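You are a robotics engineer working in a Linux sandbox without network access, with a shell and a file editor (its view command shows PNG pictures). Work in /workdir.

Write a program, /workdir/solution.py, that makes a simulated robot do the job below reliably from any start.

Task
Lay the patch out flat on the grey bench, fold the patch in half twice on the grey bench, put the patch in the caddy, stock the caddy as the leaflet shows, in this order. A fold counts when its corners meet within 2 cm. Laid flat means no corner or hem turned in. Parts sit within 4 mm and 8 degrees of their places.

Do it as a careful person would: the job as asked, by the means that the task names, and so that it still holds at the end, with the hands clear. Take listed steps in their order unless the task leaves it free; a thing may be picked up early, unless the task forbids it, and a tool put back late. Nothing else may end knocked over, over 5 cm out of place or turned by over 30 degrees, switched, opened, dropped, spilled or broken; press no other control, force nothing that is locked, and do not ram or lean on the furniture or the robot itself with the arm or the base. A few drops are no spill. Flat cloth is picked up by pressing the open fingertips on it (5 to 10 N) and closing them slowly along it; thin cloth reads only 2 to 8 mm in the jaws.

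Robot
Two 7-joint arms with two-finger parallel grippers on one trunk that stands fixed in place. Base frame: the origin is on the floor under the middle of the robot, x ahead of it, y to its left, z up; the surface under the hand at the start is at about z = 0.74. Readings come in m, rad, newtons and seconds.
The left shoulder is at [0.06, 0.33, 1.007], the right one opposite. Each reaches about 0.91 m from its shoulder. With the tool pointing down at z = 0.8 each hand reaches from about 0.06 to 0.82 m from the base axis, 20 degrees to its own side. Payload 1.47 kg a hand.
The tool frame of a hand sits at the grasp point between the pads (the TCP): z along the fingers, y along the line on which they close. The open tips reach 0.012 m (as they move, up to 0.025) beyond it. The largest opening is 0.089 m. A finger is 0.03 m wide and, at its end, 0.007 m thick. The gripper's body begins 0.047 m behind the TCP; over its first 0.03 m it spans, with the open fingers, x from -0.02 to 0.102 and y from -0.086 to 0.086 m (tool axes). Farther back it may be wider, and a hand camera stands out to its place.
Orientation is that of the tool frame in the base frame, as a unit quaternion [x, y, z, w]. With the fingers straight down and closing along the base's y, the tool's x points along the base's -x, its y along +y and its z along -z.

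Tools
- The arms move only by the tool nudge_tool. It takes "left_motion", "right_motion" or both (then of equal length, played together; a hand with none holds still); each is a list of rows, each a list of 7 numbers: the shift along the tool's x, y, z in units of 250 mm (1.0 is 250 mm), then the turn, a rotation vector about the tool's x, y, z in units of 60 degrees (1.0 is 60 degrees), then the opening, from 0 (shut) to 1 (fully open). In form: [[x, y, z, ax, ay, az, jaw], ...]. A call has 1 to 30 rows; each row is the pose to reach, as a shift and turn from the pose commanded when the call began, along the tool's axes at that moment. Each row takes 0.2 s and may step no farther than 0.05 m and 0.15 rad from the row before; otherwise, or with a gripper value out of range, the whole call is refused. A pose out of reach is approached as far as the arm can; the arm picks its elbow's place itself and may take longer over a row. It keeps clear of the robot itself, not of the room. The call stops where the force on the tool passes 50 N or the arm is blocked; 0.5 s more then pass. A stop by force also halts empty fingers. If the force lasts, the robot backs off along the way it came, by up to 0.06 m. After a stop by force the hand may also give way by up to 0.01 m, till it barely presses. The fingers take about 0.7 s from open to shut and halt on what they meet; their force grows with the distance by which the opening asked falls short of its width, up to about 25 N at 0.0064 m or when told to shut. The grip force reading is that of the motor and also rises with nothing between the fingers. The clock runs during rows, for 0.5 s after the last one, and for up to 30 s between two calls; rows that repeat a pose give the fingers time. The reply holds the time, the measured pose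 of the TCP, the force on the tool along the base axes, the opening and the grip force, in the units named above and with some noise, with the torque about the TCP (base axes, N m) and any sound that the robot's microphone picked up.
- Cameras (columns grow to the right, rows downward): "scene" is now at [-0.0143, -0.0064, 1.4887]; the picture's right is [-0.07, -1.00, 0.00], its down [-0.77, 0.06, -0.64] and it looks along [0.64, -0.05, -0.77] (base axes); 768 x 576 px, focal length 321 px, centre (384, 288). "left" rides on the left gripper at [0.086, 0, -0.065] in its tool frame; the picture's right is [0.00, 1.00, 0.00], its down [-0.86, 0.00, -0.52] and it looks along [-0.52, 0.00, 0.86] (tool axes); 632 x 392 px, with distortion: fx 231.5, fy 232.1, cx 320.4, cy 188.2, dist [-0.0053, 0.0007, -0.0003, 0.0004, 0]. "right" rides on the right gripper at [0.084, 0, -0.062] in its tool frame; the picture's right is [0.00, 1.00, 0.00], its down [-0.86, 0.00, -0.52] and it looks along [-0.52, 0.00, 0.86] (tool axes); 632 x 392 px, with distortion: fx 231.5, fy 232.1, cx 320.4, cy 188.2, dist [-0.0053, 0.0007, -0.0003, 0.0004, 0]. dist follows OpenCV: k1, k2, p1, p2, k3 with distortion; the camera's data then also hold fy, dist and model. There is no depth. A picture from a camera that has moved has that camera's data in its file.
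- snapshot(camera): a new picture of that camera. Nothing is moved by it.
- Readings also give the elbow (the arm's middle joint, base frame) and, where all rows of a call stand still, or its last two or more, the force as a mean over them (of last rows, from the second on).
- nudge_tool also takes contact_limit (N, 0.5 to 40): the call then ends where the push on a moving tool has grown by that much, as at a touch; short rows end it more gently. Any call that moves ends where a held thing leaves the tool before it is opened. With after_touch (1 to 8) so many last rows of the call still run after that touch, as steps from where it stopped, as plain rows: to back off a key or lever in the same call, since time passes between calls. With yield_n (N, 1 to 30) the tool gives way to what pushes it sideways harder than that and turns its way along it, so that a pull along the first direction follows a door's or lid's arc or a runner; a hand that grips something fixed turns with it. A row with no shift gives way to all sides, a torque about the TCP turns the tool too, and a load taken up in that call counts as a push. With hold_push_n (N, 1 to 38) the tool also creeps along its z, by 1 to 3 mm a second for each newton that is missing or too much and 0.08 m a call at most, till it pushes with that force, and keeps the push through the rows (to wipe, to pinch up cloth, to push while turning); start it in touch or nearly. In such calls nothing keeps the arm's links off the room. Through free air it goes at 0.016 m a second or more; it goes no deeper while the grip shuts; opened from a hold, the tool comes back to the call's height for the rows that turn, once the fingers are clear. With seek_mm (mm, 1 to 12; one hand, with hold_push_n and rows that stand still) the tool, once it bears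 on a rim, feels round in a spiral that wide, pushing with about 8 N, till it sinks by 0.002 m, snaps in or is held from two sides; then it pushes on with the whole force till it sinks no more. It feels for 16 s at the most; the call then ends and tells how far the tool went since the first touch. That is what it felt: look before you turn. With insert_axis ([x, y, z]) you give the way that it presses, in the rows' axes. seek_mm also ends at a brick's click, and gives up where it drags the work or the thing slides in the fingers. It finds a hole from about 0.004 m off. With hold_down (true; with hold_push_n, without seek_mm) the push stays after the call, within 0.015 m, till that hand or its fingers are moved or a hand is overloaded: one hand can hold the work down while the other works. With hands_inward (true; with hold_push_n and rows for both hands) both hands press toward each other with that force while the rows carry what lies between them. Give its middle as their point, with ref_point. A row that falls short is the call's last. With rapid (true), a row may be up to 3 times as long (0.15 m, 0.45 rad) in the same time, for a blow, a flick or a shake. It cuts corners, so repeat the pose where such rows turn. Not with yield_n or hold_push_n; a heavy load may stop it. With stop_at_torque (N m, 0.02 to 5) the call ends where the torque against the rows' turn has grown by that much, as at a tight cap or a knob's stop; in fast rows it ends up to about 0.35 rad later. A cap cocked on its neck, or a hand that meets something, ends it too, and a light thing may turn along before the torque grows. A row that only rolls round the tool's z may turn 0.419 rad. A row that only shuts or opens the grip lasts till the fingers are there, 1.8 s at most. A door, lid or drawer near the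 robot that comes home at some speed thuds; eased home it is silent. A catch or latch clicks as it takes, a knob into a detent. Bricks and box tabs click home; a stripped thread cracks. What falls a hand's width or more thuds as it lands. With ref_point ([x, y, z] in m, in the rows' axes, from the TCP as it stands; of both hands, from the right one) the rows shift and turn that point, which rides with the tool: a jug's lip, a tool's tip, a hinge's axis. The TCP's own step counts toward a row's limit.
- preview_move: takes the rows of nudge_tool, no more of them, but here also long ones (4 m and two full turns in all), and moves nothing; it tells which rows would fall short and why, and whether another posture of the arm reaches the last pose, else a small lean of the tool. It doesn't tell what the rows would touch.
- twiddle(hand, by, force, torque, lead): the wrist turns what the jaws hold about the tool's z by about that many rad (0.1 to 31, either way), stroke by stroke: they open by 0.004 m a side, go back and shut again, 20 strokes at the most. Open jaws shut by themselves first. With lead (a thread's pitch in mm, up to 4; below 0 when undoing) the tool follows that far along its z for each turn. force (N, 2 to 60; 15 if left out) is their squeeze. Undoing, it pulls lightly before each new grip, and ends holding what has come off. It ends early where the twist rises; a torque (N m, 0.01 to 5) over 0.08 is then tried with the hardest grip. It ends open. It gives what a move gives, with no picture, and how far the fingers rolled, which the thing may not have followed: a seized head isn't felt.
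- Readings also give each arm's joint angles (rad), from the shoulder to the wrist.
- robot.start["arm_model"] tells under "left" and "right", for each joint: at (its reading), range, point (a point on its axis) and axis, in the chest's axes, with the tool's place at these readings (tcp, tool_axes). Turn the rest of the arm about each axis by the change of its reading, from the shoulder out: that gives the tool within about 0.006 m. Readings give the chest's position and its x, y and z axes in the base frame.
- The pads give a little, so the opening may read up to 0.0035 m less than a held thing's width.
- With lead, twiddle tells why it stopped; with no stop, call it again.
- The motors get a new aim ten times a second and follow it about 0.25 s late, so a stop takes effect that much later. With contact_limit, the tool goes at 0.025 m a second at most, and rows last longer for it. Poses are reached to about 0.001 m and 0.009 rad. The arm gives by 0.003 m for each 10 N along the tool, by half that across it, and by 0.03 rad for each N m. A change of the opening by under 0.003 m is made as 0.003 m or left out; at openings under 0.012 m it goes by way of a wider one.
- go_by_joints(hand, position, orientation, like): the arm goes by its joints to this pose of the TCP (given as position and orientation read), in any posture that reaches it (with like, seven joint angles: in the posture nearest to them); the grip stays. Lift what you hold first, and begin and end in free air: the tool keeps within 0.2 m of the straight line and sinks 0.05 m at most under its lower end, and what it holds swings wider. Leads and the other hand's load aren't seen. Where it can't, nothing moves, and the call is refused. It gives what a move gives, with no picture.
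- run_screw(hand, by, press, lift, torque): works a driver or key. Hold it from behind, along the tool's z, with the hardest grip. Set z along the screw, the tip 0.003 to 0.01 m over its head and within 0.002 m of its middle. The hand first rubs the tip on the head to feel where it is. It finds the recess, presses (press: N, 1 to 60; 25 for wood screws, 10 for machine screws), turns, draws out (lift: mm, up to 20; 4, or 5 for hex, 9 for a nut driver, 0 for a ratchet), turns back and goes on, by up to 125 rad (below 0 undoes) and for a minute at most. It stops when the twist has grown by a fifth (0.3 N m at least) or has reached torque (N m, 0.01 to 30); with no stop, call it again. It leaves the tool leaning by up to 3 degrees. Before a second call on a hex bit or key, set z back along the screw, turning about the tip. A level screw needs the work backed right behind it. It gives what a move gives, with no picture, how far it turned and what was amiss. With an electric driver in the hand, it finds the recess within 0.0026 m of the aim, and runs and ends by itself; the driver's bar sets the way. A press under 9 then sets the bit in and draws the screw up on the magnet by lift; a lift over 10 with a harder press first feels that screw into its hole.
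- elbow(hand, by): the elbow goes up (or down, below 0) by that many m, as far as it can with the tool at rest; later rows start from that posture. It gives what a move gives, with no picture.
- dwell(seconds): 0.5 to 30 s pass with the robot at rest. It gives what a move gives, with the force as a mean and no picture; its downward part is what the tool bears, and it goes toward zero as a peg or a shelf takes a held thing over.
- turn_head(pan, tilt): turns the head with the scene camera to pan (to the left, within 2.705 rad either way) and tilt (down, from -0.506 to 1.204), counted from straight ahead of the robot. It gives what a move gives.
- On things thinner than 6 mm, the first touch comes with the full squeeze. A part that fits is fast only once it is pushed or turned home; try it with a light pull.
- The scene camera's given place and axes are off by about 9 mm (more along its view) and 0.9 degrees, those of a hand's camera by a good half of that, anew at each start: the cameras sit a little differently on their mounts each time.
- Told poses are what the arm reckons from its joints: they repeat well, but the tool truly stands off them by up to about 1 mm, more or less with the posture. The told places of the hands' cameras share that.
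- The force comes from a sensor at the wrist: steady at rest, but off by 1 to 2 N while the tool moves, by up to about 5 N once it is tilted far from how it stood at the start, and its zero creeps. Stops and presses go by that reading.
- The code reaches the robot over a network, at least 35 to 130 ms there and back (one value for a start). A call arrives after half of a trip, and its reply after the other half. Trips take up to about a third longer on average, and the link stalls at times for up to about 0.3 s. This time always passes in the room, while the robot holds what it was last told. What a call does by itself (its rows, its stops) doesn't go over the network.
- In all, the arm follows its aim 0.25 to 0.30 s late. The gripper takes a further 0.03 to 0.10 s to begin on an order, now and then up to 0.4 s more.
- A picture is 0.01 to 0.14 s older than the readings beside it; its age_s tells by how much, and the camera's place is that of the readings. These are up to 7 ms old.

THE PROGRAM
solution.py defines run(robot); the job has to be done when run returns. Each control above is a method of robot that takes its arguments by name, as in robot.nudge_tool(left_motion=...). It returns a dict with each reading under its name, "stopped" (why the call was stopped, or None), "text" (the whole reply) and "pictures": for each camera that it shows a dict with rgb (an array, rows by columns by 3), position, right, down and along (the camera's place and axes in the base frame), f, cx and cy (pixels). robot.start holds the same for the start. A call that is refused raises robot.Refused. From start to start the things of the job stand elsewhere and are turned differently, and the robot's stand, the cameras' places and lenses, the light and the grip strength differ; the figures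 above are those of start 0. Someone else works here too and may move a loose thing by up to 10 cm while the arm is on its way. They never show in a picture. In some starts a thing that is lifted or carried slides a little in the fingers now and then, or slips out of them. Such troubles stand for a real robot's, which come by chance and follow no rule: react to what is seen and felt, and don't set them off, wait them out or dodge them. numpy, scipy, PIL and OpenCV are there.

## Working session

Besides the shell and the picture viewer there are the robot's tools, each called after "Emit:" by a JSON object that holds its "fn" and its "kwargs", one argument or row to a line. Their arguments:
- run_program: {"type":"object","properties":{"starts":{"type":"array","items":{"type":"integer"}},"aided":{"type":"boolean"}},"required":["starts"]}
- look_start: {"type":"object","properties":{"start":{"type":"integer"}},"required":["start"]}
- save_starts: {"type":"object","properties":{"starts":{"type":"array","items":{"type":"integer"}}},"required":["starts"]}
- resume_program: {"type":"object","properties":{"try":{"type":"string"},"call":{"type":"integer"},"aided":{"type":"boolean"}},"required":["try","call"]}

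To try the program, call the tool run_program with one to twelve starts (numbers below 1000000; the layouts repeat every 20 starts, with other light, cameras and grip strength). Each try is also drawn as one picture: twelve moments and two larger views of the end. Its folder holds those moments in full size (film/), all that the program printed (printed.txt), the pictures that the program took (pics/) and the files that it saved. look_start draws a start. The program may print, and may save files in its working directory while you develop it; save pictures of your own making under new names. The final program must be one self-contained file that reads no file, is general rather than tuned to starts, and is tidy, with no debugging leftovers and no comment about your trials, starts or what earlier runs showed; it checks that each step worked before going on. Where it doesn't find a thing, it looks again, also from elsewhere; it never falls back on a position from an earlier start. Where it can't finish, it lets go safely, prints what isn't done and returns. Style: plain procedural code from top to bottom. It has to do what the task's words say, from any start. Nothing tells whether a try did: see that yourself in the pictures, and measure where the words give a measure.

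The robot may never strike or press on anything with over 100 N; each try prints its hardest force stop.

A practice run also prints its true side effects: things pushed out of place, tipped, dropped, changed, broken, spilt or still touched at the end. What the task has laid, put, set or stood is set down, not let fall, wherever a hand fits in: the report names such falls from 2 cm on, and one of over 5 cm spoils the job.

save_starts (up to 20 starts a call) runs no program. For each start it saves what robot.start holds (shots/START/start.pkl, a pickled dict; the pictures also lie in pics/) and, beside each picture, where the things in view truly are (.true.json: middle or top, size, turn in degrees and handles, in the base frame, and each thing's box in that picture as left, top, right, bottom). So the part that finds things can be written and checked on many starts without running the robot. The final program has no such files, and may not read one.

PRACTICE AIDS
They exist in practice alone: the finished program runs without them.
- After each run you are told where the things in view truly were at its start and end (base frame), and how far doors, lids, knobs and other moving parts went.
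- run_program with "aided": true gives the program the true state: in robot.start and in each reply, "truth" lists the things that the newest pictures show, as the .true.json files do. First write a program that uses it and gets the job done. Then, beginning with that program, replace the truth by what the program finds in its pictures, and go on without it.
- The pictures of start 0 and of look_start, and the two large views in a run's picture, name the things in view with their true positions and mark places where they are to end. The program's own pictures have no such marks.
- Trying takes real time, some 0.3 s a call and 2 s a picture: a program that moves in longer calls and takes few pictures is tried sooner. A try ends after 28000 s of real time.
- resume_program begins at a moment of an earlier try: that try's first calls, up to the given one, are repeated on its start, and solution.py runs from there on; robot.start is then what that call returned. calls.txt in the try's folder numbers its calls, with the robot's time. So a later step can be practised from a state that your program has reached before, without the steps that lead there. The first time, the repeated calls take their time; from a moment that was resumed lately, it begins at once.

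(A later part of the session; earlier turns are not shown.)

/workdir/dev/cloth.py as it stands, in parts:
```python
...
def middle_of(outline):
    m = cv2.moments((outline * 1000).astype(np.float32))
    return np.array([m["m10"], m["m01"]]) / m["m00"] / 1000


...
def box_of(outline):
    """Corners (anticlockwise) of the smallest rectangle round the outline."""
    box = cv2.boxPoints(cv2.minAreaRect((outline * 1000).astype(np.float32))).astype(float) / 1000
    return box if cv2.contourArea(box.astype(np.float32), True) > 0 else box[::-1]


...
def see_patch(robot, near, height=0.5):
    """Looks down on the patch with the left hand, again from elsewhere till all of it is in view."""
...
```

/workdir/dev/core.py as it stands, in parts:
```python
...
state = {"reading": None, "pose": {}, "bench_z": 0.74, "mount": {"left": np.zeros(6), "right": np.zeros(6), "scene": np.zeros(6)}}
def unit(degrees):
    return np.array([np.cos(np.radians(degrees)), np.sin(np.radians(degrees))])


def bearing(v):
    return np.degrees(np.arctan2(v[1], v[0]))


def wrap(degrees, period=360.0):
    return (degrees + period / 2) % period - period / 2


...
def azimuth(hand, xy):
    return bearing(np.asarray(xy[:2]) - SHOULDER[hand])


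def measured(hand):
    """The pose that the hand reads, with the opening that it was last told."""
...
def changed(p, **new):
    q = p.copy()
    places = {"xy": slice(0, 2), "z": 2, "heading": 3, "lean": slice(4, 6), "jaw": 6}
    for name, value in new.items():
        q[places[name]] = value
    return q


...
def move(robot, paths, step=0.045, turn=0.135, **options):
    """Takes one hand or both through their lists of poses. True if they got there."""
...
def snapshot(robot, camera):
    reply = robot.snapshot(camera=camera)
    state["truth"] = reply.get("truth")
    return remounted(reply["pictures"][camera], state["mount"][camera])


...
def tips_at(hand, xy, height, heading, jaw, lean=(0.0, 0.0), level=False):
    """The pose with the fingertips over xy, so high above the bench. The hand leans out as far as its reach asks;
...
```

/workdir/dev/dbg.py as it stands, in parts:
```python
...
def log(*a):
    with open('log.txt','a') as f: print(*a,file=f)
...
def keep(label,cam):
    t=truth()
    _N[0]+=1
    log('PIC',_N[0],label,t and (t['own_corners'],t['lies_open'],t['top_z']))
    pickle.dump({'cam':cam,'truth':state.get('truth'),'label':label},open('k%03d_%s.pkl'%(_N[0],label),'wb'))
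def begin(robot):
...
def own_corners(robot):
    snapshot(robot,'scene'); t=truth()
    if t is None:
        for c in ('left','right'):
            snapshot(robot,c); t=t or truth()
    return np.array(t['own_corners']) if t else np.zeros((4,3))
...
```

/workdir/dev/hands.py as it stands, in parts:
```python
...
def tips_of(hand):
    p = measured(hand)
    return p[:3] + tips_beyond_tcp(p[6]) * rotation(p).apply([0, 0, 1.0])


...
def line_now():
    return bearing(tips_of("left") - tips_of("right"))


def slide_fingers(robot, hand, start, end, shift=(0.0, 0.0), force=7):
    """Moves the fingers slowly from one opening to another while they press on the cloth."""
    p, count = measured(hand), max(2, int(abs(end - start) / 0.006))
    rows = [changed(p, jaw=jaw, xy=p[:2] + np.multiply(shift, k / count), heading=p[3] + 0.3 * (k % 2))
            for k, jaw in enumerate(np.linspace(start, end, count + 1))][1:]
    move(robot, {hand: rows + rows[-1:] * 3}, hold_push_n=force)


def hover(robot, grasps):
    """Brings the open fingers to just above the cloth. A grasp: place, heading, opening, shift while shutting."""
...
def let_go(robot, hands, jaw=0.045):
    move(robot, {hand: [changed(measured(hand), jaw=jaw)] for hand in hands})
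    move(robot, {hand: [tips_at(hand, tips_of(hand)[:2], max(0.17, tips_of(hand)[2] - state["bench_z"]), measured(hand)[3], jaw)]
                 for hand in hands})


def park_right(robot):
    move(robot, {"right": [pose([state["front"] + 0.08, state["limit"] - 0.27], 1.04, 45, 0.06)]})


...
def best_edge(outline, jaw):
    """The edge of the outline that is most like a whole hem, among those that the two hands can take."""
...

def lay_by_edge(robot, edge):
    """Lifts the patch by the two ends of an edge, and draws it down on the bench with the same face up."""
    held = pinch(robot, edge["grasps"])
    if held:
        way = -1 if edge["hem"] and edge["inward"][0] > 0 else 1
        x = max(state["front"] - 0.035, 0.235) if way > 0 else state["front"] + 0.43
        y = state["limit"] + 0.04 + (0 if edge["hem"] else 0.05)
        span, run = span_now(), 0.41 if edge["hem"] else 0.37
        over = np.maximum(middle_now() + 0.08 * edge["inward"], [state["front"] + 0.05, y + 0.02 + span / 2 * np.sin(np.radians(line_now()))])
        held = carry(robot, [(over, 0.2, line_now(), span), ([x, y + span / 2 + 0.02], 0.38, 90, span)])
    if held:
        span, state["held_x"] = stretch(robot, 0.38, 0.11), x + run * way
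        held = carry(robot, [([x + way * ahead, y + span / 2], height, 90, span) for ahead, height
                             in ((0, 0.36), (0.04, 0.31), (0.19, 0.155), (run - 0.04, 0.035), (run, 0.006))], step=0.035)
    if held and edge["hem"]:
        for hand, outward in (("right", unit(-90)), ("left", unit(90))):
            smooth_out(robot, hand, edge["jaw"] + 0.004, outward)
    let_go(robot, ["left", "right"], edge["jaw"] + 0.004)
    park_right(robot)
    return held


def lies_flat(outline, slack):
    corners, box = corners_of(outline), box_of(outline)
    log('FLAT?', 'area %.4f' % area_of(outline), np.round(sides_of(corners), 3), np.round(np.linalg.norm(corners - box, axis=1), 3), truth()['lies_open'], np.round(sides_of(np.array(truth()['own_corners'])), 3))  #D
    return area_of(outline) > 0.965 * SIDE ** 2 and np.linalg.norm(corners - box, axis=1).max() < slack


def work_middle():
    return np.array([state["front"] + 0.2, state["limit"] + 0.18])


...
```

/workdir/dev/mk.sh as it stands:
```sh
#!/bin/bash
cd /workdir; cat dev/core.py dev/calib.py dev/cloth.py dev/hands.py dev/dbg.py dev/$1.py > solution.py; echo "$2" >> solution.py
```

View /tmp/m.png

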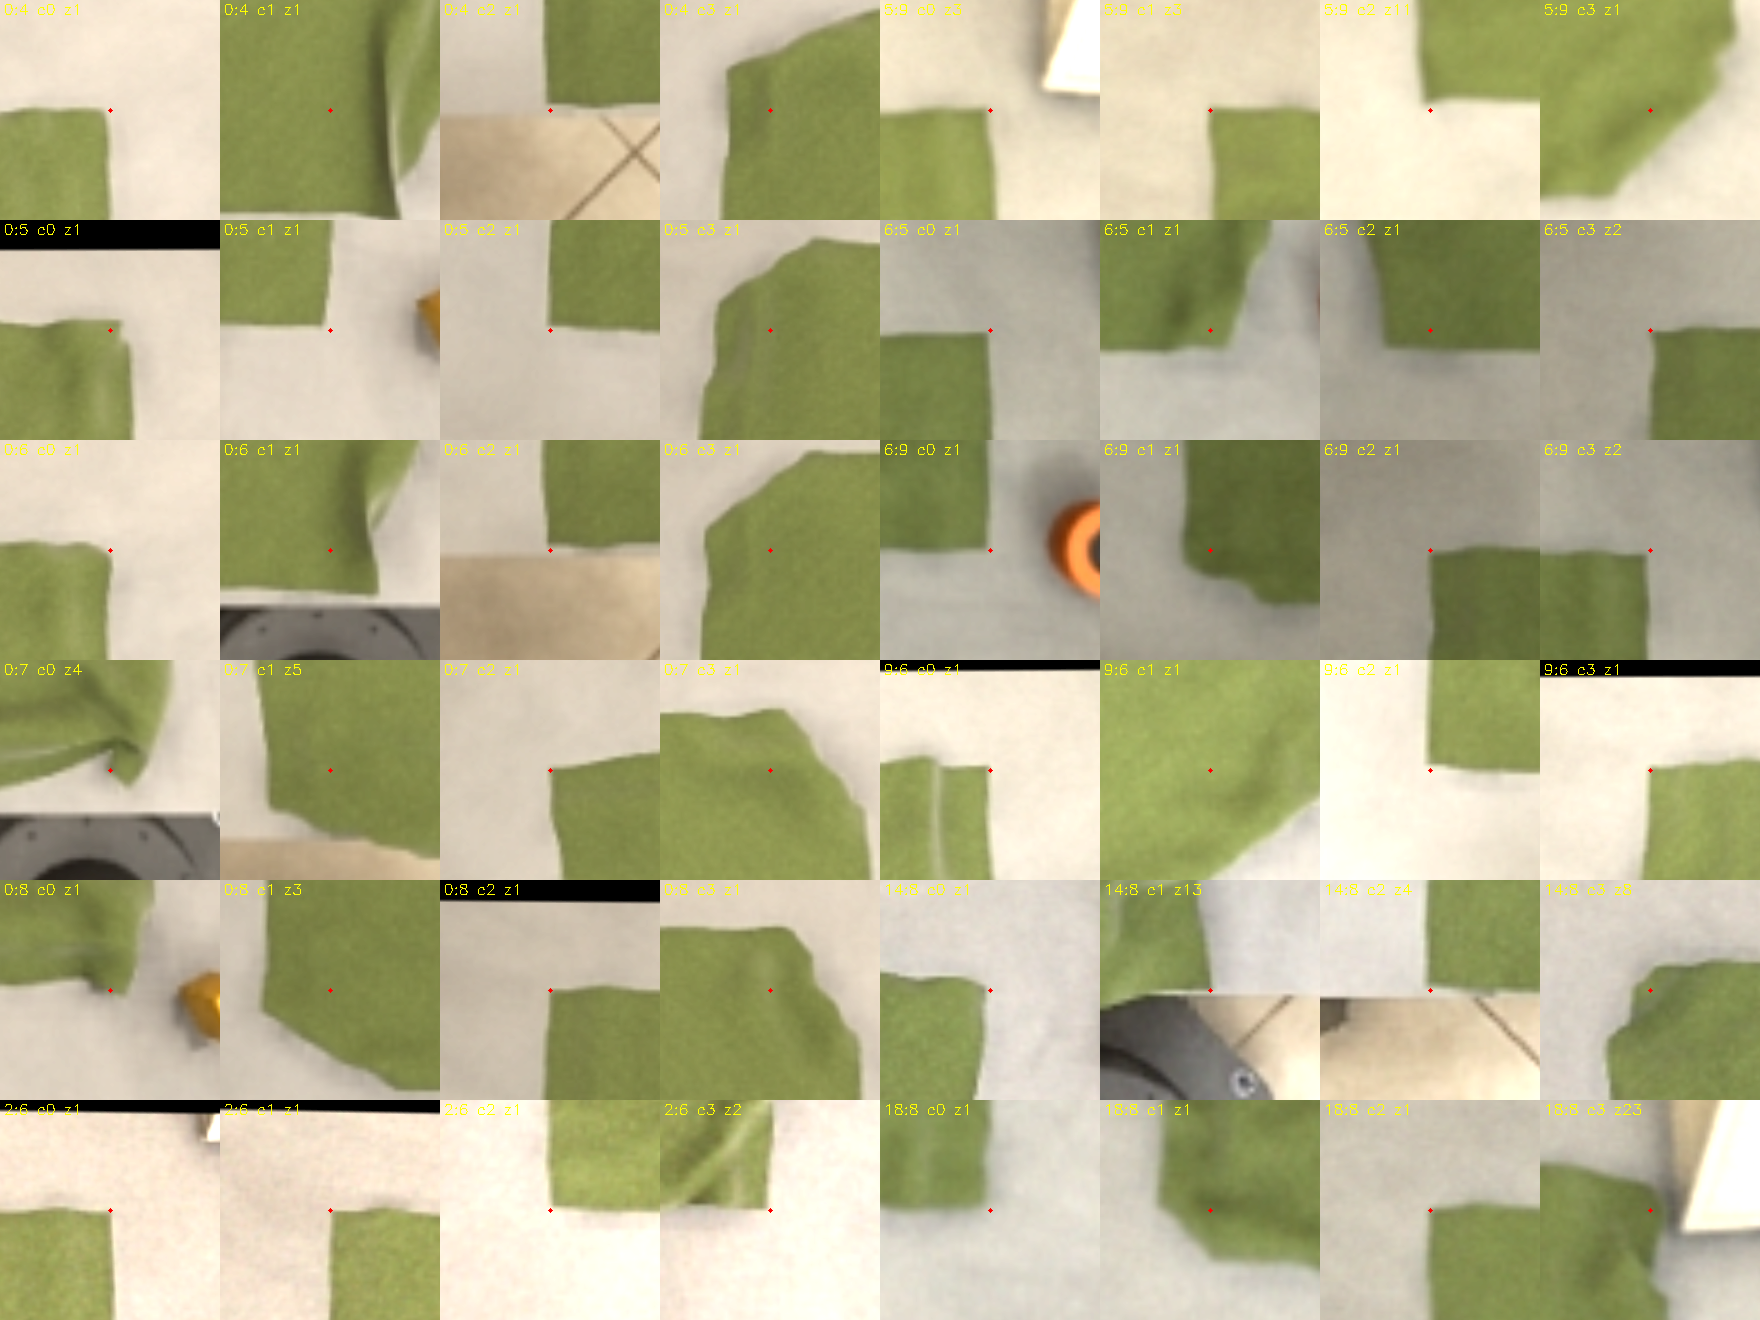

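```bash
cd /workdir
grep -n "snapshot" runs/026_start0/calls.txt | cut -c1-80; grep "^mount" runs/026_start{0,6,9}/log.txt; grep "SURVEY" runs/026_start{0,6,9,18}/log.txt;  grep -B1 "PIC" runs/026_start0/log.txt | cut -c1-200 | tail -12; for s in 3 9; do grep -v "edge\|PIC" runs/026_start$s/log.txt | grep -B2 -A1 "passed\|50 N\|blocked" | cut -c1-600; done
```

```text
4:4 9.0 s snapshot
6:6 12.5 s snapshot
8:8 16.2 s snapshot
10:10 21.7 s snapshot
12:12 26.1 s snapshot
14:14 29.8 s snapshot
16:16 32.6 s snapshot
27:27 56.9 s snapshot
42:42 90.3 s snapshot
61:61 126.6 s snapshot
80:80 166.7 s snapshot
99:99 202.3 s snapshot
118:118 241.5 s snapshot
137:137 281.1 s snapshot
148:148 306.2 s snapshot
runs/026_start0/log.txt:mount [-1.4  3.2  1.2  0.8  1.  -1.5] 322 [0.26 0.23 0.48 0.53 0.48 0.6 ]
runs/026_start6/log.txt:mount [ 4.3  3.1 -3.   6.  -4.9  1.1] 439 [0.29 0.26 0.29 0.6  0.47 0.52]
runs/026_start9/log.txt:mount [ -3.4   2.1  -7.9 -11.9   4.   -5.4] 287 [0.36 0.33 0.56 0.75 0.6  0.65]
runs/026_start0/log.txt:SURVEY 0.32000000000000006 0.1
runs/026_start6/log.txt:SURVEY 0.21999999999999997 0.134
runs/026_start9/log.txt:SURVEY 0.27 0.114
runs/026_start18/log.txt:SURVEY 0.21999999999999997 0.11199999999999999
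--
 202.2 (  536)  l [0.4141, 0.2791, 1.1471] [0.0, 22.0, 0.0] F[-0.3, -0.2, 0.1] w0.0884 g0.0 q[0.5, -0.7, -0.2, 2.2, -0.2, 1.2, 0.4]
PIC 6 see ([[0.65, 0.09, 0.741], [0.346, 0.151, 0.741], [0.321, 0.399, 0.741], [0.607, 0.369, 0.741]], 0.94, 0.76)
--
 241.5 (  667)  l [0.415, 0.2799, 1.1467] [0.0, 22.0, 0.0] F[-0.3, -0.3, 0.1] w0.0887 g0.1 q[-0.0, -0.7, 0.1, 2.2, 0.1, 1.2, 0.1]
PIC 7 see ([[0.34, 0.146, 0.744], [0.353, 0.402, 0.745], [0.601, 0.463, 0.741], [0.6, 0.175, 0.741]], 0.92, 0.758)
--
 281.1 (  780)  l [0.4151, 0.2804, 1.1473] [-0.0, 22.0, 0.0] F[-0.5, -0.2, 0.2] w0.0887 g0.1 q[0.0, -0.7, 0.1, 2.2, 0.0, 1.2, 0.1]
PIC 8 see ([[0.401, 0.097, 0.741], [0.45, 0.371, 0.743], [0.712, 0.399, 0.741], [0.674, 0.117, 0.741]], 0.95, 0.757)
--
 306.1 (  846)  l [0.4157, 0.2801, 1.1464] [-0.0, 22.0, -0.0] F[-0.6, -0.2, -0.1] w0.0884 g0.1 q[-0.3, -0.7, 0.3, 2.2, 0.2, 1.2, -0.1]
PIC 9 see ([[0.366, 0.481, 0.746], [0.493, 0.35, 0.753], [0.643, 0.268, 0.741], [0.523, 0.344, 0.761]], 0.39, 0.779)
 253.3 (  752)  l [0.3762, 0.0123, 0.7659] [97.0, 0.0, -0.0] F[-1.2, 0.2, 8.0] w0.0022 g25.1 q[0.3, 0.3, 0.5, 2.3, -0.3, 0.5, 2.7]
 254.3 (  756)  r [0.5766, 0.0362, 0.7904] [97.0, 0.0, 0.0] F[-0.1, 0.2, -0.1] w0.0022 g28.3 q[0.3, 0.8, 0.4, 1.5, -0.3, 0.9, -0.9] l [0.3757, 0.0146, 0.7925] [97.0, 0.0, -0.0] F[0.5, 0.2, 0.1] w0.0022 g25.5 q[0.3, 0.3, 0.5, 2.3, -0.2, 0.6, 2.6]
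 258.3 (  774) stopped in row 17 (left hand): the force on the tool passed its limit at 56 N (the readings are from after the stop) (hand on the other arm); the commanded pose is now the measured one l [0.332, 0.1362, 1.0045] [174.0, 0.0, 3.0] F[8.5, 21.6, -7.1] w0.0022 g25.5 q[-0.6, -0.9, 0.9, 2.3, 0.6, 1.5, 3.1] r [0.4845, 0.0978, 1.0205] [178.0, -1.0, 2.0] F[-6.7, -19.5, 2.8] w0.0022 g28.1 q[0.3, 0.5, 0.7, 1.3, -0.3, 1.4, -2.1] stops so far: 1, the hardest at 56 N stopped in row 17 (left hand): the force on the tool passed its limit at 56 N (the readings are from after the stop) (hand on th
 259.6 (  779)  l [0.3319, 0.141, 1.0026] [176.0, -1.0, 1.0] F[7.1, 36.0, -9.1] w0.0403 g0.0 q[-0.6, -0.9, 0.9, 2.3, 0.6, 1.5, 3.1] r [0.4836, 0.1023, 1.0142] [175.0, -3.0, 2.0] F[-6.5, -35.7, 9.2] w0.0403 g0.0 q[0.3, 0.6, 0.7, 1.3, -0.3, 1.4, -2.1] stops so far: 1, the hardest at 56 N
 201.7 (  569)  l [0.4375, 0.1054, 0.7672] [91.0, 0.0, -0.0] F[-1.2, 0.2, 7.7] w0.0068 g4.0 q[0.6, 0.3, -0.1, 2.4, 0.0, 0.5, 2.1]
 203.0 (  574)  r [0.6124, 0.1119, 0.7915] [91.0, -0.0, 6.0] F[-0.3, -0.3, 0.0] w0.0024 g26.0 q[0.5, 1.0, 0.2, 1.0, -0.1, 1.1, -0.9] l [0.4364, 0.1068, 0.7933] [91.0, -0.0, -0.0] F[-0.1, 0.0, 0.4] w0.002 g26.6 q[0.6, 0.2, -0.1, 2.4, 0.0, 0.6, 2.1]
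 206.6 (  593) stopped in row 15 (left hand): the force on the tool passed its limit at 69 N (the readings are from after the stop) (hand on the other arm); the commanded pose is now the measured one l [0.3711, 0.2075, 0.9913] [151.0, 1.0, 6.0] F[-1.1, 1.1, -3.1] w0.002 g26.0 q[0.3, -0.5, 0.1, 2.4, -0.1, 1.2, 3.1] r [0.5092, 0.1978, 1.0051] [146.0, 6.0, 7.0] F[-0.4, 1.2, 0.1] w0.0024 g26.7 q[0.7, 0.7, 0.4, 1.0, -0.3, 1.3, -1.6] stops so far: 1, the hardest at 69 N stopped in row 15 (left hand): the force on the tool passed its limit at 69 N (the readings are from after the stop) (hand on the o
 208.6 (  601)  l [0.3729, 0.2069, 0.9926] [151.0, 2.0, 6.0] F[-0.4, -1.1, 0.3] w0.04 g0.1 q[0.3, -0.5, 0.1, 2.4, -0.1, 1.2, 3.1] r [0.5084, 0.1971, 0.9926] [146.0, 6.0, 6.0] F[0.3, 0.9, 0.1] w0.0404 g0.0 q[0.7, 0.7, 0.4, 1.0, -0.3, 1.3, -1.6] stops so far: 1, the hardest at 69 N
```

```bash
cd /workdir; python3 - <<'EOF'
s=open('dev/hands.py').read()
s=s.replace('''    return bearing(tips_of("left") - tips_of("right"))''','''    return 90 + wrap(bearing(tips_of("left") - tips_of("right")) - 90)''')
open('dev/hands.py','w').write(s)
EOF
cat > dev/exp17.py <<'EOF'

def nearest(outline,p):
    return outline[np.argmin(np.linalg.norm(outline-p,axis=1))]

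def unroll(robot, outline, k, light=3, heavy=16, pull=0.07):
    box=box_of(outline); crease=nearest(outline,box[k]); inward=unit(bearing(box[k-2]-box[k]))
    presser,dragger=("left","right") if inward[1]<0 else ("right","left")
    at={presser:crease+0.008*inward, dragger:crease+0.22*inward}
    line=bearing(at['left']-at['right'])
    hover(robot,{h:(at[h],line-90,0.0 if h==presser else 0.02,0) for h in at})
    move(robot,{presser:[measured(presser)]*3},hold_push_n=light,hold_down=True)
    move(robot,{dragger:[measured(dragger)]*3},hold_push_n=heavy)
    log('UNROLL',k,presser,own_corners(robot).tolist(),state['reading']['left_force'],state['reading']['right_force'])
    for n in range(2):
        p=measured(dragger)
        move(robot,{dragger:[changed(p,xy=p[:2]+inward*pull/2)]},step=0.008,hold_push_n=heavy)
        log('   ',own_corners(robot).tolist(),state['reading']['left_force'],state['reading']['right_force'])
        keep('presser',snapshot(robot,presser)); keep('dragger',snapshot(robot,dragger))
    let_go(robot,['left','right'],0.02); park_right(robot)

def run(robot):
    begin(robot); robot.dwell(seconds=0.5)
    state.update(front=.32,limit=.1,held_x=0); state['mount']['left']=np.array([-1.4,3.2,1.2,.8,1,-1.5])/1000
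    o=see_patch(robot,work_middle())
    for target in ([0.38,0.42],[0.72,0.08]):
        k=np.argmin(np.linalg.norm(box_of(o)-target,axis=1))
        unroll(robot,o,k)
        o=see_patch(robot,middle_of(o)); lies_flat(o,0.014)
EOF
dev/mk.sh exp17 ""
```

```text
(no output)
```

Emit:
{"fn": "resume_program", "kwargs": {
  "try": "runs/026_start0",
  "call": 137,
  "aided": true
}}

```text
start 0: the program ran to its end; ended at 326 s after 39 calls; force stops 0; side effects: none; picture: runs/027_start0/film.png
truly, at the start (base frame, m): patch middle [0.494, 0.177, 0.756], its own corners [[0.485, 0.185, 0.741], [0.413, 0.145, 0.766], [0.468, 0.237, 0.756], [0.613, 0.271, 0.742]], 25% lying open; grey bench top [0.675, -0.05, 0.74], turned -90.0 degrees; caddy top [0.493, -0.38, 0.746], turned -90.0 degrees; eyelet tin middle [0.5, -0.199, 0.76], turned 160.0 degrees; needle case middle [0.546, 0.004, 0.771], turned 176.0 degrees; twine spool middle [0.394, -0.042, 0.768], turned -51.0 degrees; beeswax block middle [0.393, 0.045, 0.761], turned 118.0 degrees; pole splint middle [0.388, -0.172, 0.773], turned -68.0 degrees; seam sealer bottle middle [0.526, -0.126, 0.775], turned -56.0 degrees; patch tape roll middle [0.643, -0.086, 0.755], turned -87.0 degrees; caddy middle [0.525, -0.38, 0.762], turned -90.0 degrees
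truly, at the end (base frame, m): patch middle [0.559, 0.232, 0.743], its own corners [[0.416, 0.097, 0.742], [0.456, 0.361, 0.741], [0.716, 0.388, 0.741], [0.685, 0.118, 0.742]], 89% lying open; grey bench top [0.675, -0.05, 0.74], turned -90.0 degrees; caddy top [0.493, -0.38, 0.746], turned -90.0 degrees; eyelet tin middle [0.5, -0.199, 0.76], turned 160.0 degrees; needle case middle [0.546, 0.004, 0.771], turned 176.0 degrees; twine spool middle [0.394, -0.042, 0.768], turned -51.0 degrees; beeswax block middle [0.393, 0.045, 0.761], turned 118.0 degrees; pole splint middle [0.388, -0.172, 0.773], turned -68.0 degrees; seam sealer bottle middle [0.526, -0.126, 0.775], turned -56.0 degrees; patch tape roll middle [0.643, -0.086, 0.755], turned -87.0 degrees; caddy middle [0.525, -0.38, 0.762], turned -90.0 degrees
```

```bash
cd /workdir; d=$(ls -d runs/* | tail -1); cut -c1-260 $d/log.txt; python3 dev/km.py /tmp/m.png 4 0.78 $d/k*.pkl
```

```text
 283.4 ( 1008)  l [0.4154, 0.2803, 1.1472] [-0.0, 22.0, 0.0] F[-0.5, -0.3, 0.1] w0.0887 g0.0 q[0.0, -0.7, 0.1, 2.2, 0.0, 1.2, 0.1]
PIC 1 see ([[0.401, 0.097, 0.741], [0.45, 0.371, 0.743], [0.712, 0.399, 0.741], [0.674, 0.117, 0.741]], 0.95, 0.757)
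 287.7 ( 1015)  l [0.4315, 0.3785, 0.8445] [43.0, 0.0, -0.0] F[-0.5, 0.0, -0.1] w0.0 g20.3 q[-0.2, -0.1, 0.1, 2.6, 0.0, 0.7, 0.6] r [0.5731, 0.221, 0.8472] [43.0, 9.0, 8.0] F[0.3, 0.2, 0.6] w0.0201 g0.1 q[0.8, 1.0, 0.0, 0.9, -0.0, 1.0, 0.1]
 289.2 ( 1019)  l [0.4326, 0.3797, 0.7732] [43.0, -0.0, -0.0] F[-0.5, 0.0, 0.0] w0.0 g20.2 q[-0.2, 0.1, 0.1, 2.6, -0.0, 0.5, 0.6] r [0.5734, 0.2213, 0.7755] [43.0, 9.0, 8.0] F[0.1, 0.2, -0.3] w0.0201 g0.0 q[0.8, 1.1, 0.0, 0.9, -0.0, 0.9, 0.1]
 290.4 ( 1022)  l [0.4327, 0.3797, 0.7693] [43.0, 0.0, -0.0] F[-0.5, 0.2, 0.1] w0.0 g20.1 q[-0.2, 0.1, 0.1, 2.6, -0.0, 0.4, 0.6]
 291.6 ( 1025)  r [0.5778, 0.2253, 0.7695] [43.0, 9.0, 8.0] F[-1.5, -1.5, 10.4] w0.0204 g0.0 q[0.8, 1.2, 0.0, 0.8, -0.0, 0.9, 0.1]
UNROLL 3 left [[0.401, 0.097, 0.741], [0.446, 0.366, 0.741], [0.712, 0.4, 0.741], [0.675, 0.119, 0.741]] [-0.4, 0.1, 1.7] [-1.5, -1.5, 10.4]
 294.0 ( 1037)  r [0.6016, 0.2047, 0.7686] [43.0, 9.0, 9.0] F[-3.1, 2.7, 13.7] w0.0204 g1.6 q[0.8, 1.2, 0.0, 0.9, -0.0, 0.9, 0.0]
    [[0.413, 0.1, 0.741], [0.447, 0.365, 0.741], [0.702, 0.395, 0.741], [0.687, 0.115, 0.741]] [0.4, -0.9, 2.8] [-3.1, 2.7, 13.7]
PIC 2 presser ([[0.413, 0.1, 0.741], [0.447, 0.365, 0.741], [0.702, 0.395, 0.741], [0.687, 0.115, 0.741]], 0.89, 0.756)
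PIC 3 dragger ([[0.413, 0.1, 0.741], [0.447, 0.365, 0.741], [0.702, 0.395, 0.741], [0.687, 0.115, 0.741]], 0.89, 0.756)
 295.9 ( 1048)  r [0.6264, 0.1799, 0.7686] [43.0, 9.0, 9.0] F[-2.5, 2.0, 16.4] w0.0201 g1.5 q[0.7, 1.2, 0.0, 0.8, -0.0, 0.9, -0.0]
    [[0.432, 0.086, 0.741], [0.492, 0.324, 0.742], [0.717, 0.378, 0.741], [0.704, 0.097, 0.741]] [-0.9, 0.1, 1.0] [-2.5, 2.0, 16.4]
PIC 4 presser ([[0.432, 0.086, 0.741], [0.492, 0.324, 0.742], [0.717, 0.378, 0.741], [0.704, 0.097, 0.741]], 0.83, 0.763)
PIC 5 dragger ([[0.432, 0.086, 0.741], [0.492, 0.324, 0.742], [0.717, 0.378, 0.741], [0.704, 0.097, 0.741]], 0.83, 0.763)
 297.1 ( 1056)  l [0.4339, 0.3793, 0.7651] [43.0, 0.0, -0.0] F[-0.1, -0.7, 3.5] w0.0201 g0.0 q[-0.2, 0.1, 0.1, 2.6, -0.0, 0.4, 0.6] r [0.6263, 0.1799, 0.7686] [43.0, 9.0, 9.0] F[-2.3, 2.0, 16.5] w0.0201 g1.4 q[0.7, 1.2, 0.0, 0.8, -0.0, 0.9, -0.0]
 299.3 ( 1060)  l [0.4334, 0.3797, 0.9323] [43.0, 0.0, -0.0] F[-0.6, 0.1, -0.2] w0.0201 g0.0 q[-0.2, -0.3, 0.1, 2.4, 0.0, 1.0, 0.6] r [0.6235, 0.1765, 0.9206] [43.0, 13.0, 11.0] F[0.1, -0.2, 0.5] w0.019 g0.0 q[0.7, 0.9, 0.0, 0.9, -0.0, 1.0, 0.0]
 302.0 ( 1064)  r [0.3989, -0.1703, 1.0393] [45.0, 0.0, 0.0] F[0.4, 0.2, 0.1] w0.0598 g0.0 q[0.5, -0.4, -0.0, 2.2, -0.0, 1.3, -0.3]
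 304.8 ( 1067)  l [0.451, 0.2383, 1.1467] [0.0, 22.0, 0.0] F[-0.5, -0.1, -0.1] w0.0887 g0.0 q[0.0, -0.5, 0.2, 2.1, 0.0, 1.2, 0.2]
PIC 6 see ([[0.433, 0.084, 0.742], [0.496, 0.322, 0.742], [0.72, 0.371, 0.741], [0.706, 0.091, 0.741]], 0.84, 0.763)
FLAT? area 0.0862 [0.288 0.3   0.289 0.232] [0.061 0.033 0.036 0.014] 0.84 [0.246 0.229 0.28  0.273]
 309.0 ( 1073)  r [0.714, 0.0727, 0.8498] [44.0, 11.0, 11.0] F[-0.4, -0.2, 0.7] w0.0 g20.7 q[0.5, 1.0, 0.0, 0.9, 0.1, 1.0, -0.3] l [0.5735, 0.2289, 0.8444] [44.0, 0.0, -0.0] F[-0.5, 0.1, -0.1] w0.0201 g0.1 q[-0.0, 0.3, 0.2, 2.0, -0.1, 0.8, 1.0]
 311.2 ( 1078)  r [0.715, 0.0726, 0.7752] [44.0, 11.0, 11.0] F[0.2, -0.1, 0.6] w0.0 g20.2 q[0.5, 1.2, 0.0, 0.9, 0.1, 0.8, -0.3] l [0.5721, 0.2303, 0.7729] [44.0, 0.0, 0.0] F[-0.6, 0.3, -0.2] w0.0201 g0.0 q[-0.0, 0.5, 0.2, 2.0, -0.2, 0.7, 1.1]
 312.4 ( 1082)  r [0.7154, 0.0724, 0.772] [44.0, 11.0, 11.0] F[0.1, -0.1, 0.5] w0.0 g20.0 q[0.5, 1.2, 0.0, 0.9, 0.1, 0.8, -0.3]
 313.6 ( 1088)  l [0.5755, 0.2293, 0.7662] [44.0, 0.0, 0.0] F[-3.4, 1.1, 14.6] w0.0204 g0.8 q[0.0, 0.5, 0.2, 2.0, -0.2, 0.6, 1.1]
UNROLL 2 right [[0.435, 0.081, 0.742], [0.497, 0.321, 0.742], [0.72, 0.371, 0.741], [0.705, 0.092, 0.741]] [-3.4, 1.1, 14.6] [-0.2, 0.0, 0.7]
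 315.8 ( 1098)  l [0.5548, 0.2517, 0.766] [44.0, 1.0, -0.0] F[1.1, -1.9, 16.7] w0.0197 g0.6 q[-0.0, 0.4, 0.2, 2.1, -0.1, 0.6, 1.0]
    [[0.434, 0.08, 0.743], [0.48, 0.34, 0.741], [0.735, 0.373, 0.741], [0.705, 0.092, 0.742]] [1.1, -1.9, 16.7] [0.0, -0.1, 2.8]
PIC 7 presser ([[0.434, 0.08, 0.743], [0.48, 0.34, 0.741], [0.735, 0.373, 0.741], [0.705, 0.092, 0.742]], 0.92, 0.757)
PIC 8 dragger ([[0.434, 0.08, 0.743], [0.48, 0.34, 0.741], [0.735, 0.373, 0.741], [0.705, 0.092, 0.742]], 0.92, 0.757)
 317.8 ( 1108)  l [0.5307, 0.2771, 0.7661] [44.0, 1.0, -0.0] F[1.7, -2.5, 16.1] w0.0197 g1.5 q[-0.1, 0.4, 0.2, 2.2, -0.1, 0.5, 1.0]
    [[0.419, 0.096, 0.742], [0.462, 0.358, 0.741], [0.722, 0.383, 0.741], [0.689, 0.113, 0.742]] [1.7, -2.5, 16.1] [0.1, 0.1, 0.8]
PIC 9 presser ([[0.419, 0.096, 0.742], [0.462, 0.358, 0.741], [0.722, 0.383, 0.741], [0.689, 0.113, 0.742]], 0.89, 0.758)
PIC 10 dragger ([[0.419, 0.096, 0.742], [0.462, 0.358, 0.741], [0.722, 0.383, 0.741], [0.689, 0.113, 0.742]], 0.9, 0.758)
 319.0 ( 1115)  l [0.5305, 0.2773, 0.7661] [44.0, 1.0, -0.0] F[1.0, -3.0, 16.4] w0.0201 g1.4 q[-0.1, 0.4, 0.2, 2.2, -0.1, 0.5, 1.0] r [0.716, 0.0746, 0.7689] [44.0, 11.0, 11.0] F[-0.4, 1.2, 2.6] w0.0197 g0.0 q[0.5, 1.2, 0.0, 0.9, 0.1, 0.8, -0.3]
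 320.4 ( 1118)  l [0.5278, 0.2783, 0.9224] [44.0, -1.0, 1.0] F[-0.7, 0.3, -0.5] w0.0187 g0.0 q[-0.1, 0.1, 0.2, 2.1, -0.0, 1.0, 0.9] r [0.7137, 0.0736, 0.9361] [44.0, 17.0, 10.0] F[0.1, 0.3, 0.3] w0.0201 g0.1 q[0.6, 0.9, -0.0, 0.9, 0.0, 1.0, -0.2]
 323.1 ( 1121)  r [0.4008, -0.1704, 1.0414] [45.0, 0.0, -0.0] F[0.2, -0.2, 0.4] w0.0605 g0.0 q[0.5, -0.4, -0.0, 2.2, -0.0, 1.3, -0.3]
 326.0 ( 1124)  l [0.4868, 0.2021, 1.147] [0.0, 22.0, -0.0] F[-0.5, 0.0, -0.2] w0.0884 g0.0 q[0.0, -0.4, 0.2, 2.0, -0.0, 1.1, 0.3]
PIC 11 see ([[0.416, 0.097, 0.742], [0.456, 0.361, 0.741], [0.716, 0.388, 0.741], [0.685, 0.118, 0.742]], 0.89, 0.758)
FLAT? area 0.0920 [0.293 0.283 0.267 0.308] [0.017 0.031 0.009 0.038] 0.89 [0.267 0.261 0.272 0.27 ]
```

View /tmp/m.png

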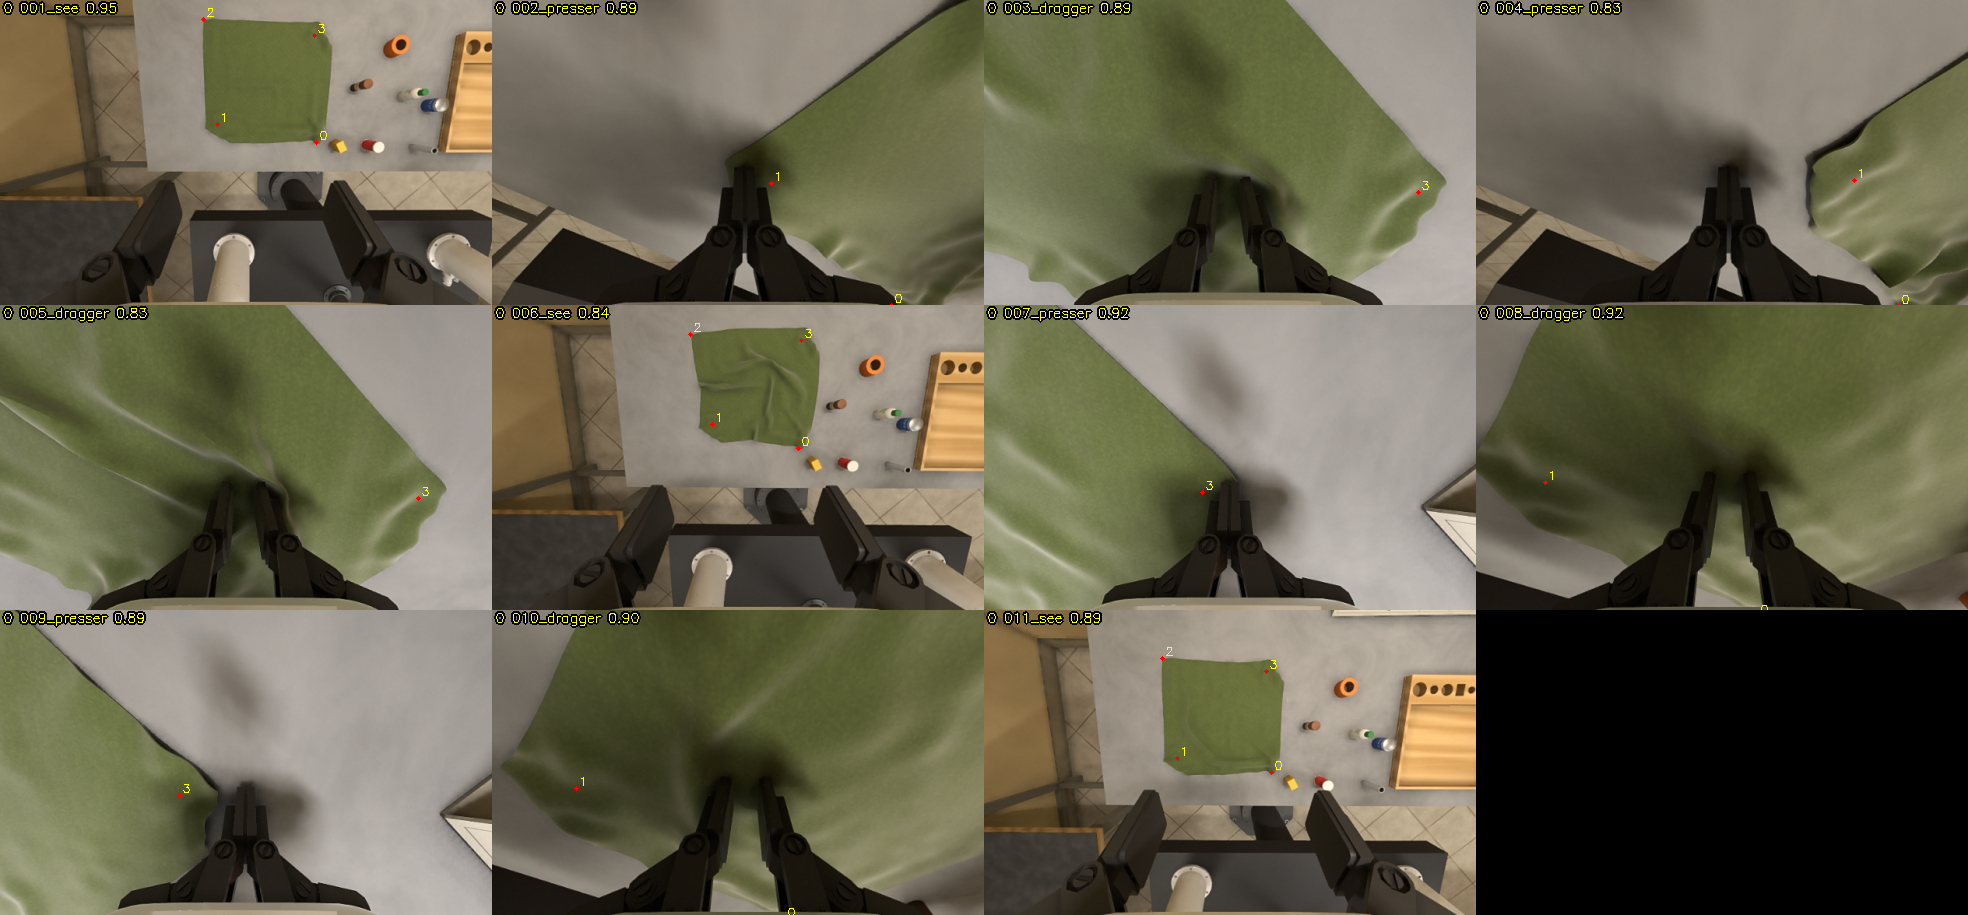

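```bash
cd /workdir
python3 - <<'EOF'
s=open('dev/hands.py').read()
s=s.replace('def lay_by_edge(robot, edge):','def lay_by_edge(robot, edge, turn_over=False):')
s=s.replace('''way = -1 if edge["hem"] and edge["inward"][0] > 0 else 1''','''way = -1 if edge["hem"] and (edge["inward"] @ unit(edge["grasps"]["left"][1]) > 0) != turn_over else 1''')
open('dev/hands.py','w').write(s)
EOF
cat > dev/exp17.py <<'EOF'

def nearest(outline,p):
    return outline[np.argmin(np.linalg.norm(outline-p,axis=1))]

def wipe(robot, outline, k, force=5):
    box=box_of(outline); crease=nearest(outline,box[k]); flap=np.linalg.norm(crease-box[k])
    inward=unit(bearing(box[k-2]-box[k])) if flap<0.012 else unit(bearing(crease-box[k]))
    xy=crease+(flap+0.02)*inward
    hand='left'
    heading=azimuth(hand,xy)+wrap(bearing(inward)+90-azimuth(hand,xy),180)
    move(robot,{hand:[tips_at(hand,xy,0.1,heading,0.06)]*3}); keep('before',snapshot(robot,hand))
    move(robot,{hand:[tips_at(hand,xy,h,heading,0.0,level=True) for h in (0.03,0.004)]},step=0.025)
    move(robot,{hand:[measured(hand)]*3},hold_push_n=force)
    log('WIPE',k,flap,own_corners(robot).tolist())
    for a,b in ((0,0.03),(0.03,0.06),(0.06,0.088)):
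        slide_fingers(robot,hand,a,b,-inward*(b-a)/2,force)
        keep('wipe',snapshot(robot,hand))
    move(robot,{hand:[tips_at(hand,xy,0.1,heading,0.088)]*3}); keep('after',snapshot(robot,hand))

def run(robot):
    begin(robot); robot.dwell(seconds=0.5)
    state.update(front=.32,limit=.11,held_x=0.42,obstacles=[np.zeros(2)]); state['mount']['left']=np.array([-1.4,3.2,1.2,.8,1,-1.5])/1000
    o=see_patch(robot,work_middle())
    lay_by_edge(robot,best_edge(o,0.036),True)
    o=see_patch(robot,work_middle()); lies_flat(o,0.014)
    for n in range(3):
        k=np.argmax([np.linalg.norm(nearest(o,b)-b) for b in box_of(o)])
        wipe(robot,o,k)
        o=see_patch(robot,middle_of(o)); lies_flat(o,0.014)
EOF
dev/mk.sh exp17 ""
```

```text
(no output)
```

Emit:
{"fn": "resume_program", "kwargs": {
  "try": "runs/026_start0",
  "call": 137,
  "aided": true
}}

```text
start 0: the program ran to its end; ended at 376 s after 69 calls; force stops 0; side effects: none; picture: runs/028_start0/film.png
truly, at the start (base frame, m): patch middle [0.494, 0.177, 0.756], its own corners [[0.485, 0.185, 0.741], [0.413, 0.145, 0.766], [0.468, 0.237, 0.756], [0.613, 0.271, 0.742]], 25% lying open; grey bench top [0.675, -0.05, 0.74], turned -90.0 degrees; caddy top [0.493, -0.38, 0.746], turned -90.0 degrees; eyelet tin middle [0.5, -0.199, 0.76], turned 160.0 degrees; needle case middle [0.546, 0.004, 0.771], turned 176.0 degrees; twine spool middle [0.394, -0.042, 0.768], turned -51.0 degrees; beeswax block middle [0.393, 0.045, 0.761], turned 118.0 degrees; pole splint middle [0.388, -0.172, 0.773], turned -68.0 degrees; seam sealer bottle middle [0.526, -0.126, 0.775], turned -56.0 degrees; patch tape roll middle [0.643, -0.086, 0.755], turned -87.0 degrees; caddy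 middle [0.525, -0.38, 0.762], turned -90.0 degrees
truly, at the end (base frame, m): patch middle [0.391, 0.215, 0.727], its own corners [[0.519, 0.057, 0.754], [0.541, 0.37, 0.756], [0.293, 0.385, 0.663], [0.276, 0.095, 0.653]], 71% lying open; grey bench top [0.675, -0.05, 0.74], turned -90.0 degrees; caddy top [0.493, -0.38, 0.746], turned -90.0 degrees; eyelet tin middle [0.5, -0.199, 0.76], turned 160.0 degrees; needle case middle [0.546, 0.004, 0.771], turned 176.0 degrees; twine spool middle [0.394, -0.042, 0.768], turned -51.0 degrees; beeswax block middle [0.393, 0.045, 0.761], turned 118.0 degrees; pole splint middle [0.388, -0.172, 0.773], turned -68.0 degrees; seam sealer bottle middle [0.526, -0.126, 0.775], turned -56.0 degrees; patch tape roll middle [0.643, -0.086, 0.755], turned -87.0 degrees; caddy middle [0.525, -0.38, 0.762], turned -90.0 degrees
```

```bash
cd /workdir; d=$(ls -d runs/* | tail -1); grep -A8 WIPE $d/log.txt | grep -v PIC | cut -c1-160; grep FLAT $d/log.txt; python3 dev/km.py /tmp/m.png 6 0.8 crop=120,0,520,300 $(ls $d/k*.pkl | tail -n +2)
```

```text
WIPE 0 0.05735545496087398 [[0.551, 0.071, 0.754], [0.543, 0.369, 0.77], [0.36, 0.396, 0.743], [0.354, 0.164, 0.752]]
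 331.3 (  180)  l [0.372, 0.1636, 0.7663] [-40.0, 0.0, -0.0] F[-0.4, 1.5, 6.2] w0.0303 g0.0 q[0.2, 0.1, 0.3, 2.7, -0.0, 0.4, -0.2]
 333.5 (  192)  l [0.3607, 0.152, 0.7621] [-40.0, 0.0, 0.0] F[-1.5, 1.5, 5.6] w0.0609 g1.1 q[0.2, 0.1, 0.3, 2.7, -0.1, 0.4, -0.1]
 335.6 (  203)  l [0.3523, 0.1406, 0.7534] [-39.0, 0.0, 0.0] F[-1.8, 1.5, 6.8] w0.0891 g1.8 q[0.3, 0.1, 0.3, 2.7, -0.1, 0.4, -0.0]
 337.3 (  212)  l [0.3786, 0.1762, 0.8501] [-40.0, -0.0, -0.0] F[-0.6, 0.2, -0.3] w0.0884 g0.1 q[0.2, -0.2, 0.2, 2.6, 0.1, 0.7, -0.3]
--
WIPE 0 0.032154642622258 [[0.537, 0.061, 0.754], [0.518, 0.357, 0.77], [0.293, 0.377, 0.665], [0.268, 0.117, 0.692]]
 348.6 (  244)  l [0.3435, 0.1081, 0.7659] [-45.0, 0.0, 0.0] F[0.0, 1.7, 6.2] w0.0296 g0.0 q[0.3, 0.1, 0.4, 2.6, -0.1, 0.4, -0.1]
 350.9 (  257)  l [0.331, 0.0976, 0.7618] [-45.0, 0.0, 0.0] F[-1.2, 1.4, 5.6] w0.0609 g1.1 q[0.3, 0.1, 0.4, 2.7, -0.1, 0.4, 0.0]
 352.9 (  268)  l [0.3222, 0.0878, 0.7526] [-45.0, 0.0, 0.0] F[-0.4, 1.0, 4.5] w0.0887 g2.0 q[0.4, 0.1, 0.4, 2.7, -0.2, 0.4, 0.1]
 354.6 (  275)  l [0.3516, 0.1192, 0.8494] [-46.0, -0.0, -0.0] F[-0.4, 0.3, -0.1] w0.0877 g0.1 q[0.3, -0.2, 0.3, 2.6, 0.1, 0.7, -0.3]
--
WIPE 2 0.03395319742506044 [[0.514, 0.048, 0.752], [0.492, 0.345, 0.77], [0.292, 0.358, 0.639], [0.275, 0.067, 0.65]]
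 366.6 (  309)  l [0.4741, 0.3218, 0.7661] [-61.0, 0.0, -0.0] F[-1.9, -0.1, 6.0] w0.0299 g0.1 q[0.2, 0.2, -0.2, 2.5, 0.1, 0.5, -1.1]
 368.9 (  320)  l [0.4865, 0.3292, 0.7623] [-61.0, 0.0, -0.0] F[-1.7, 0.3, 4.8] w0.0605 g1.2 q[0.2, 0.3, -0.2, 2.4, 0.1, 0.5, -1.1]
 371.0 (  331)  l [0.499, 0.3356, 0.7537] [-61.0, 0.0, -0.0] F[-0.8, 0.2, 3.8] w0.0887 g1.6 q[0.2, 0.3, -0.2, 2.4, 0.1, 0.5, -1.2]
 372.7 (  338)  l [0.459, 0.3155, 0.8504] [-62.0, -0.0, -0.0] F[-0.4, 0.7, -0.3] w0.0881 g0.0 q[0.2, -0.0, -0.2, 2.5, -0.0, 0.7, -1.0]
FLAT? area 0.0796 [0.242 0.311 0.231 0.276] [0.062 0.015 0.029 0.008] 0.77 [0.299 0.188 0.232 0.219]
FLAT? area 0.0729 [0.221 0.31  0.21  0.295] [0.032 0.015 0.034 0.007] 0.73 [0.297 0.249 0.263 0.281]
FLAT? area 0.0643 [0.195 0.313 0.181 0.31 ] [0.021 0.009 0.037 0.011] 0.65 [0.298 0.236 0.292 0.26 ]
FLAT? area 0.0709 [0.201 0.318 0.23  0.316] [0.026 0.015 0.003 0.004] 0.71 [0.314 0.265 0.291 0.266]
```

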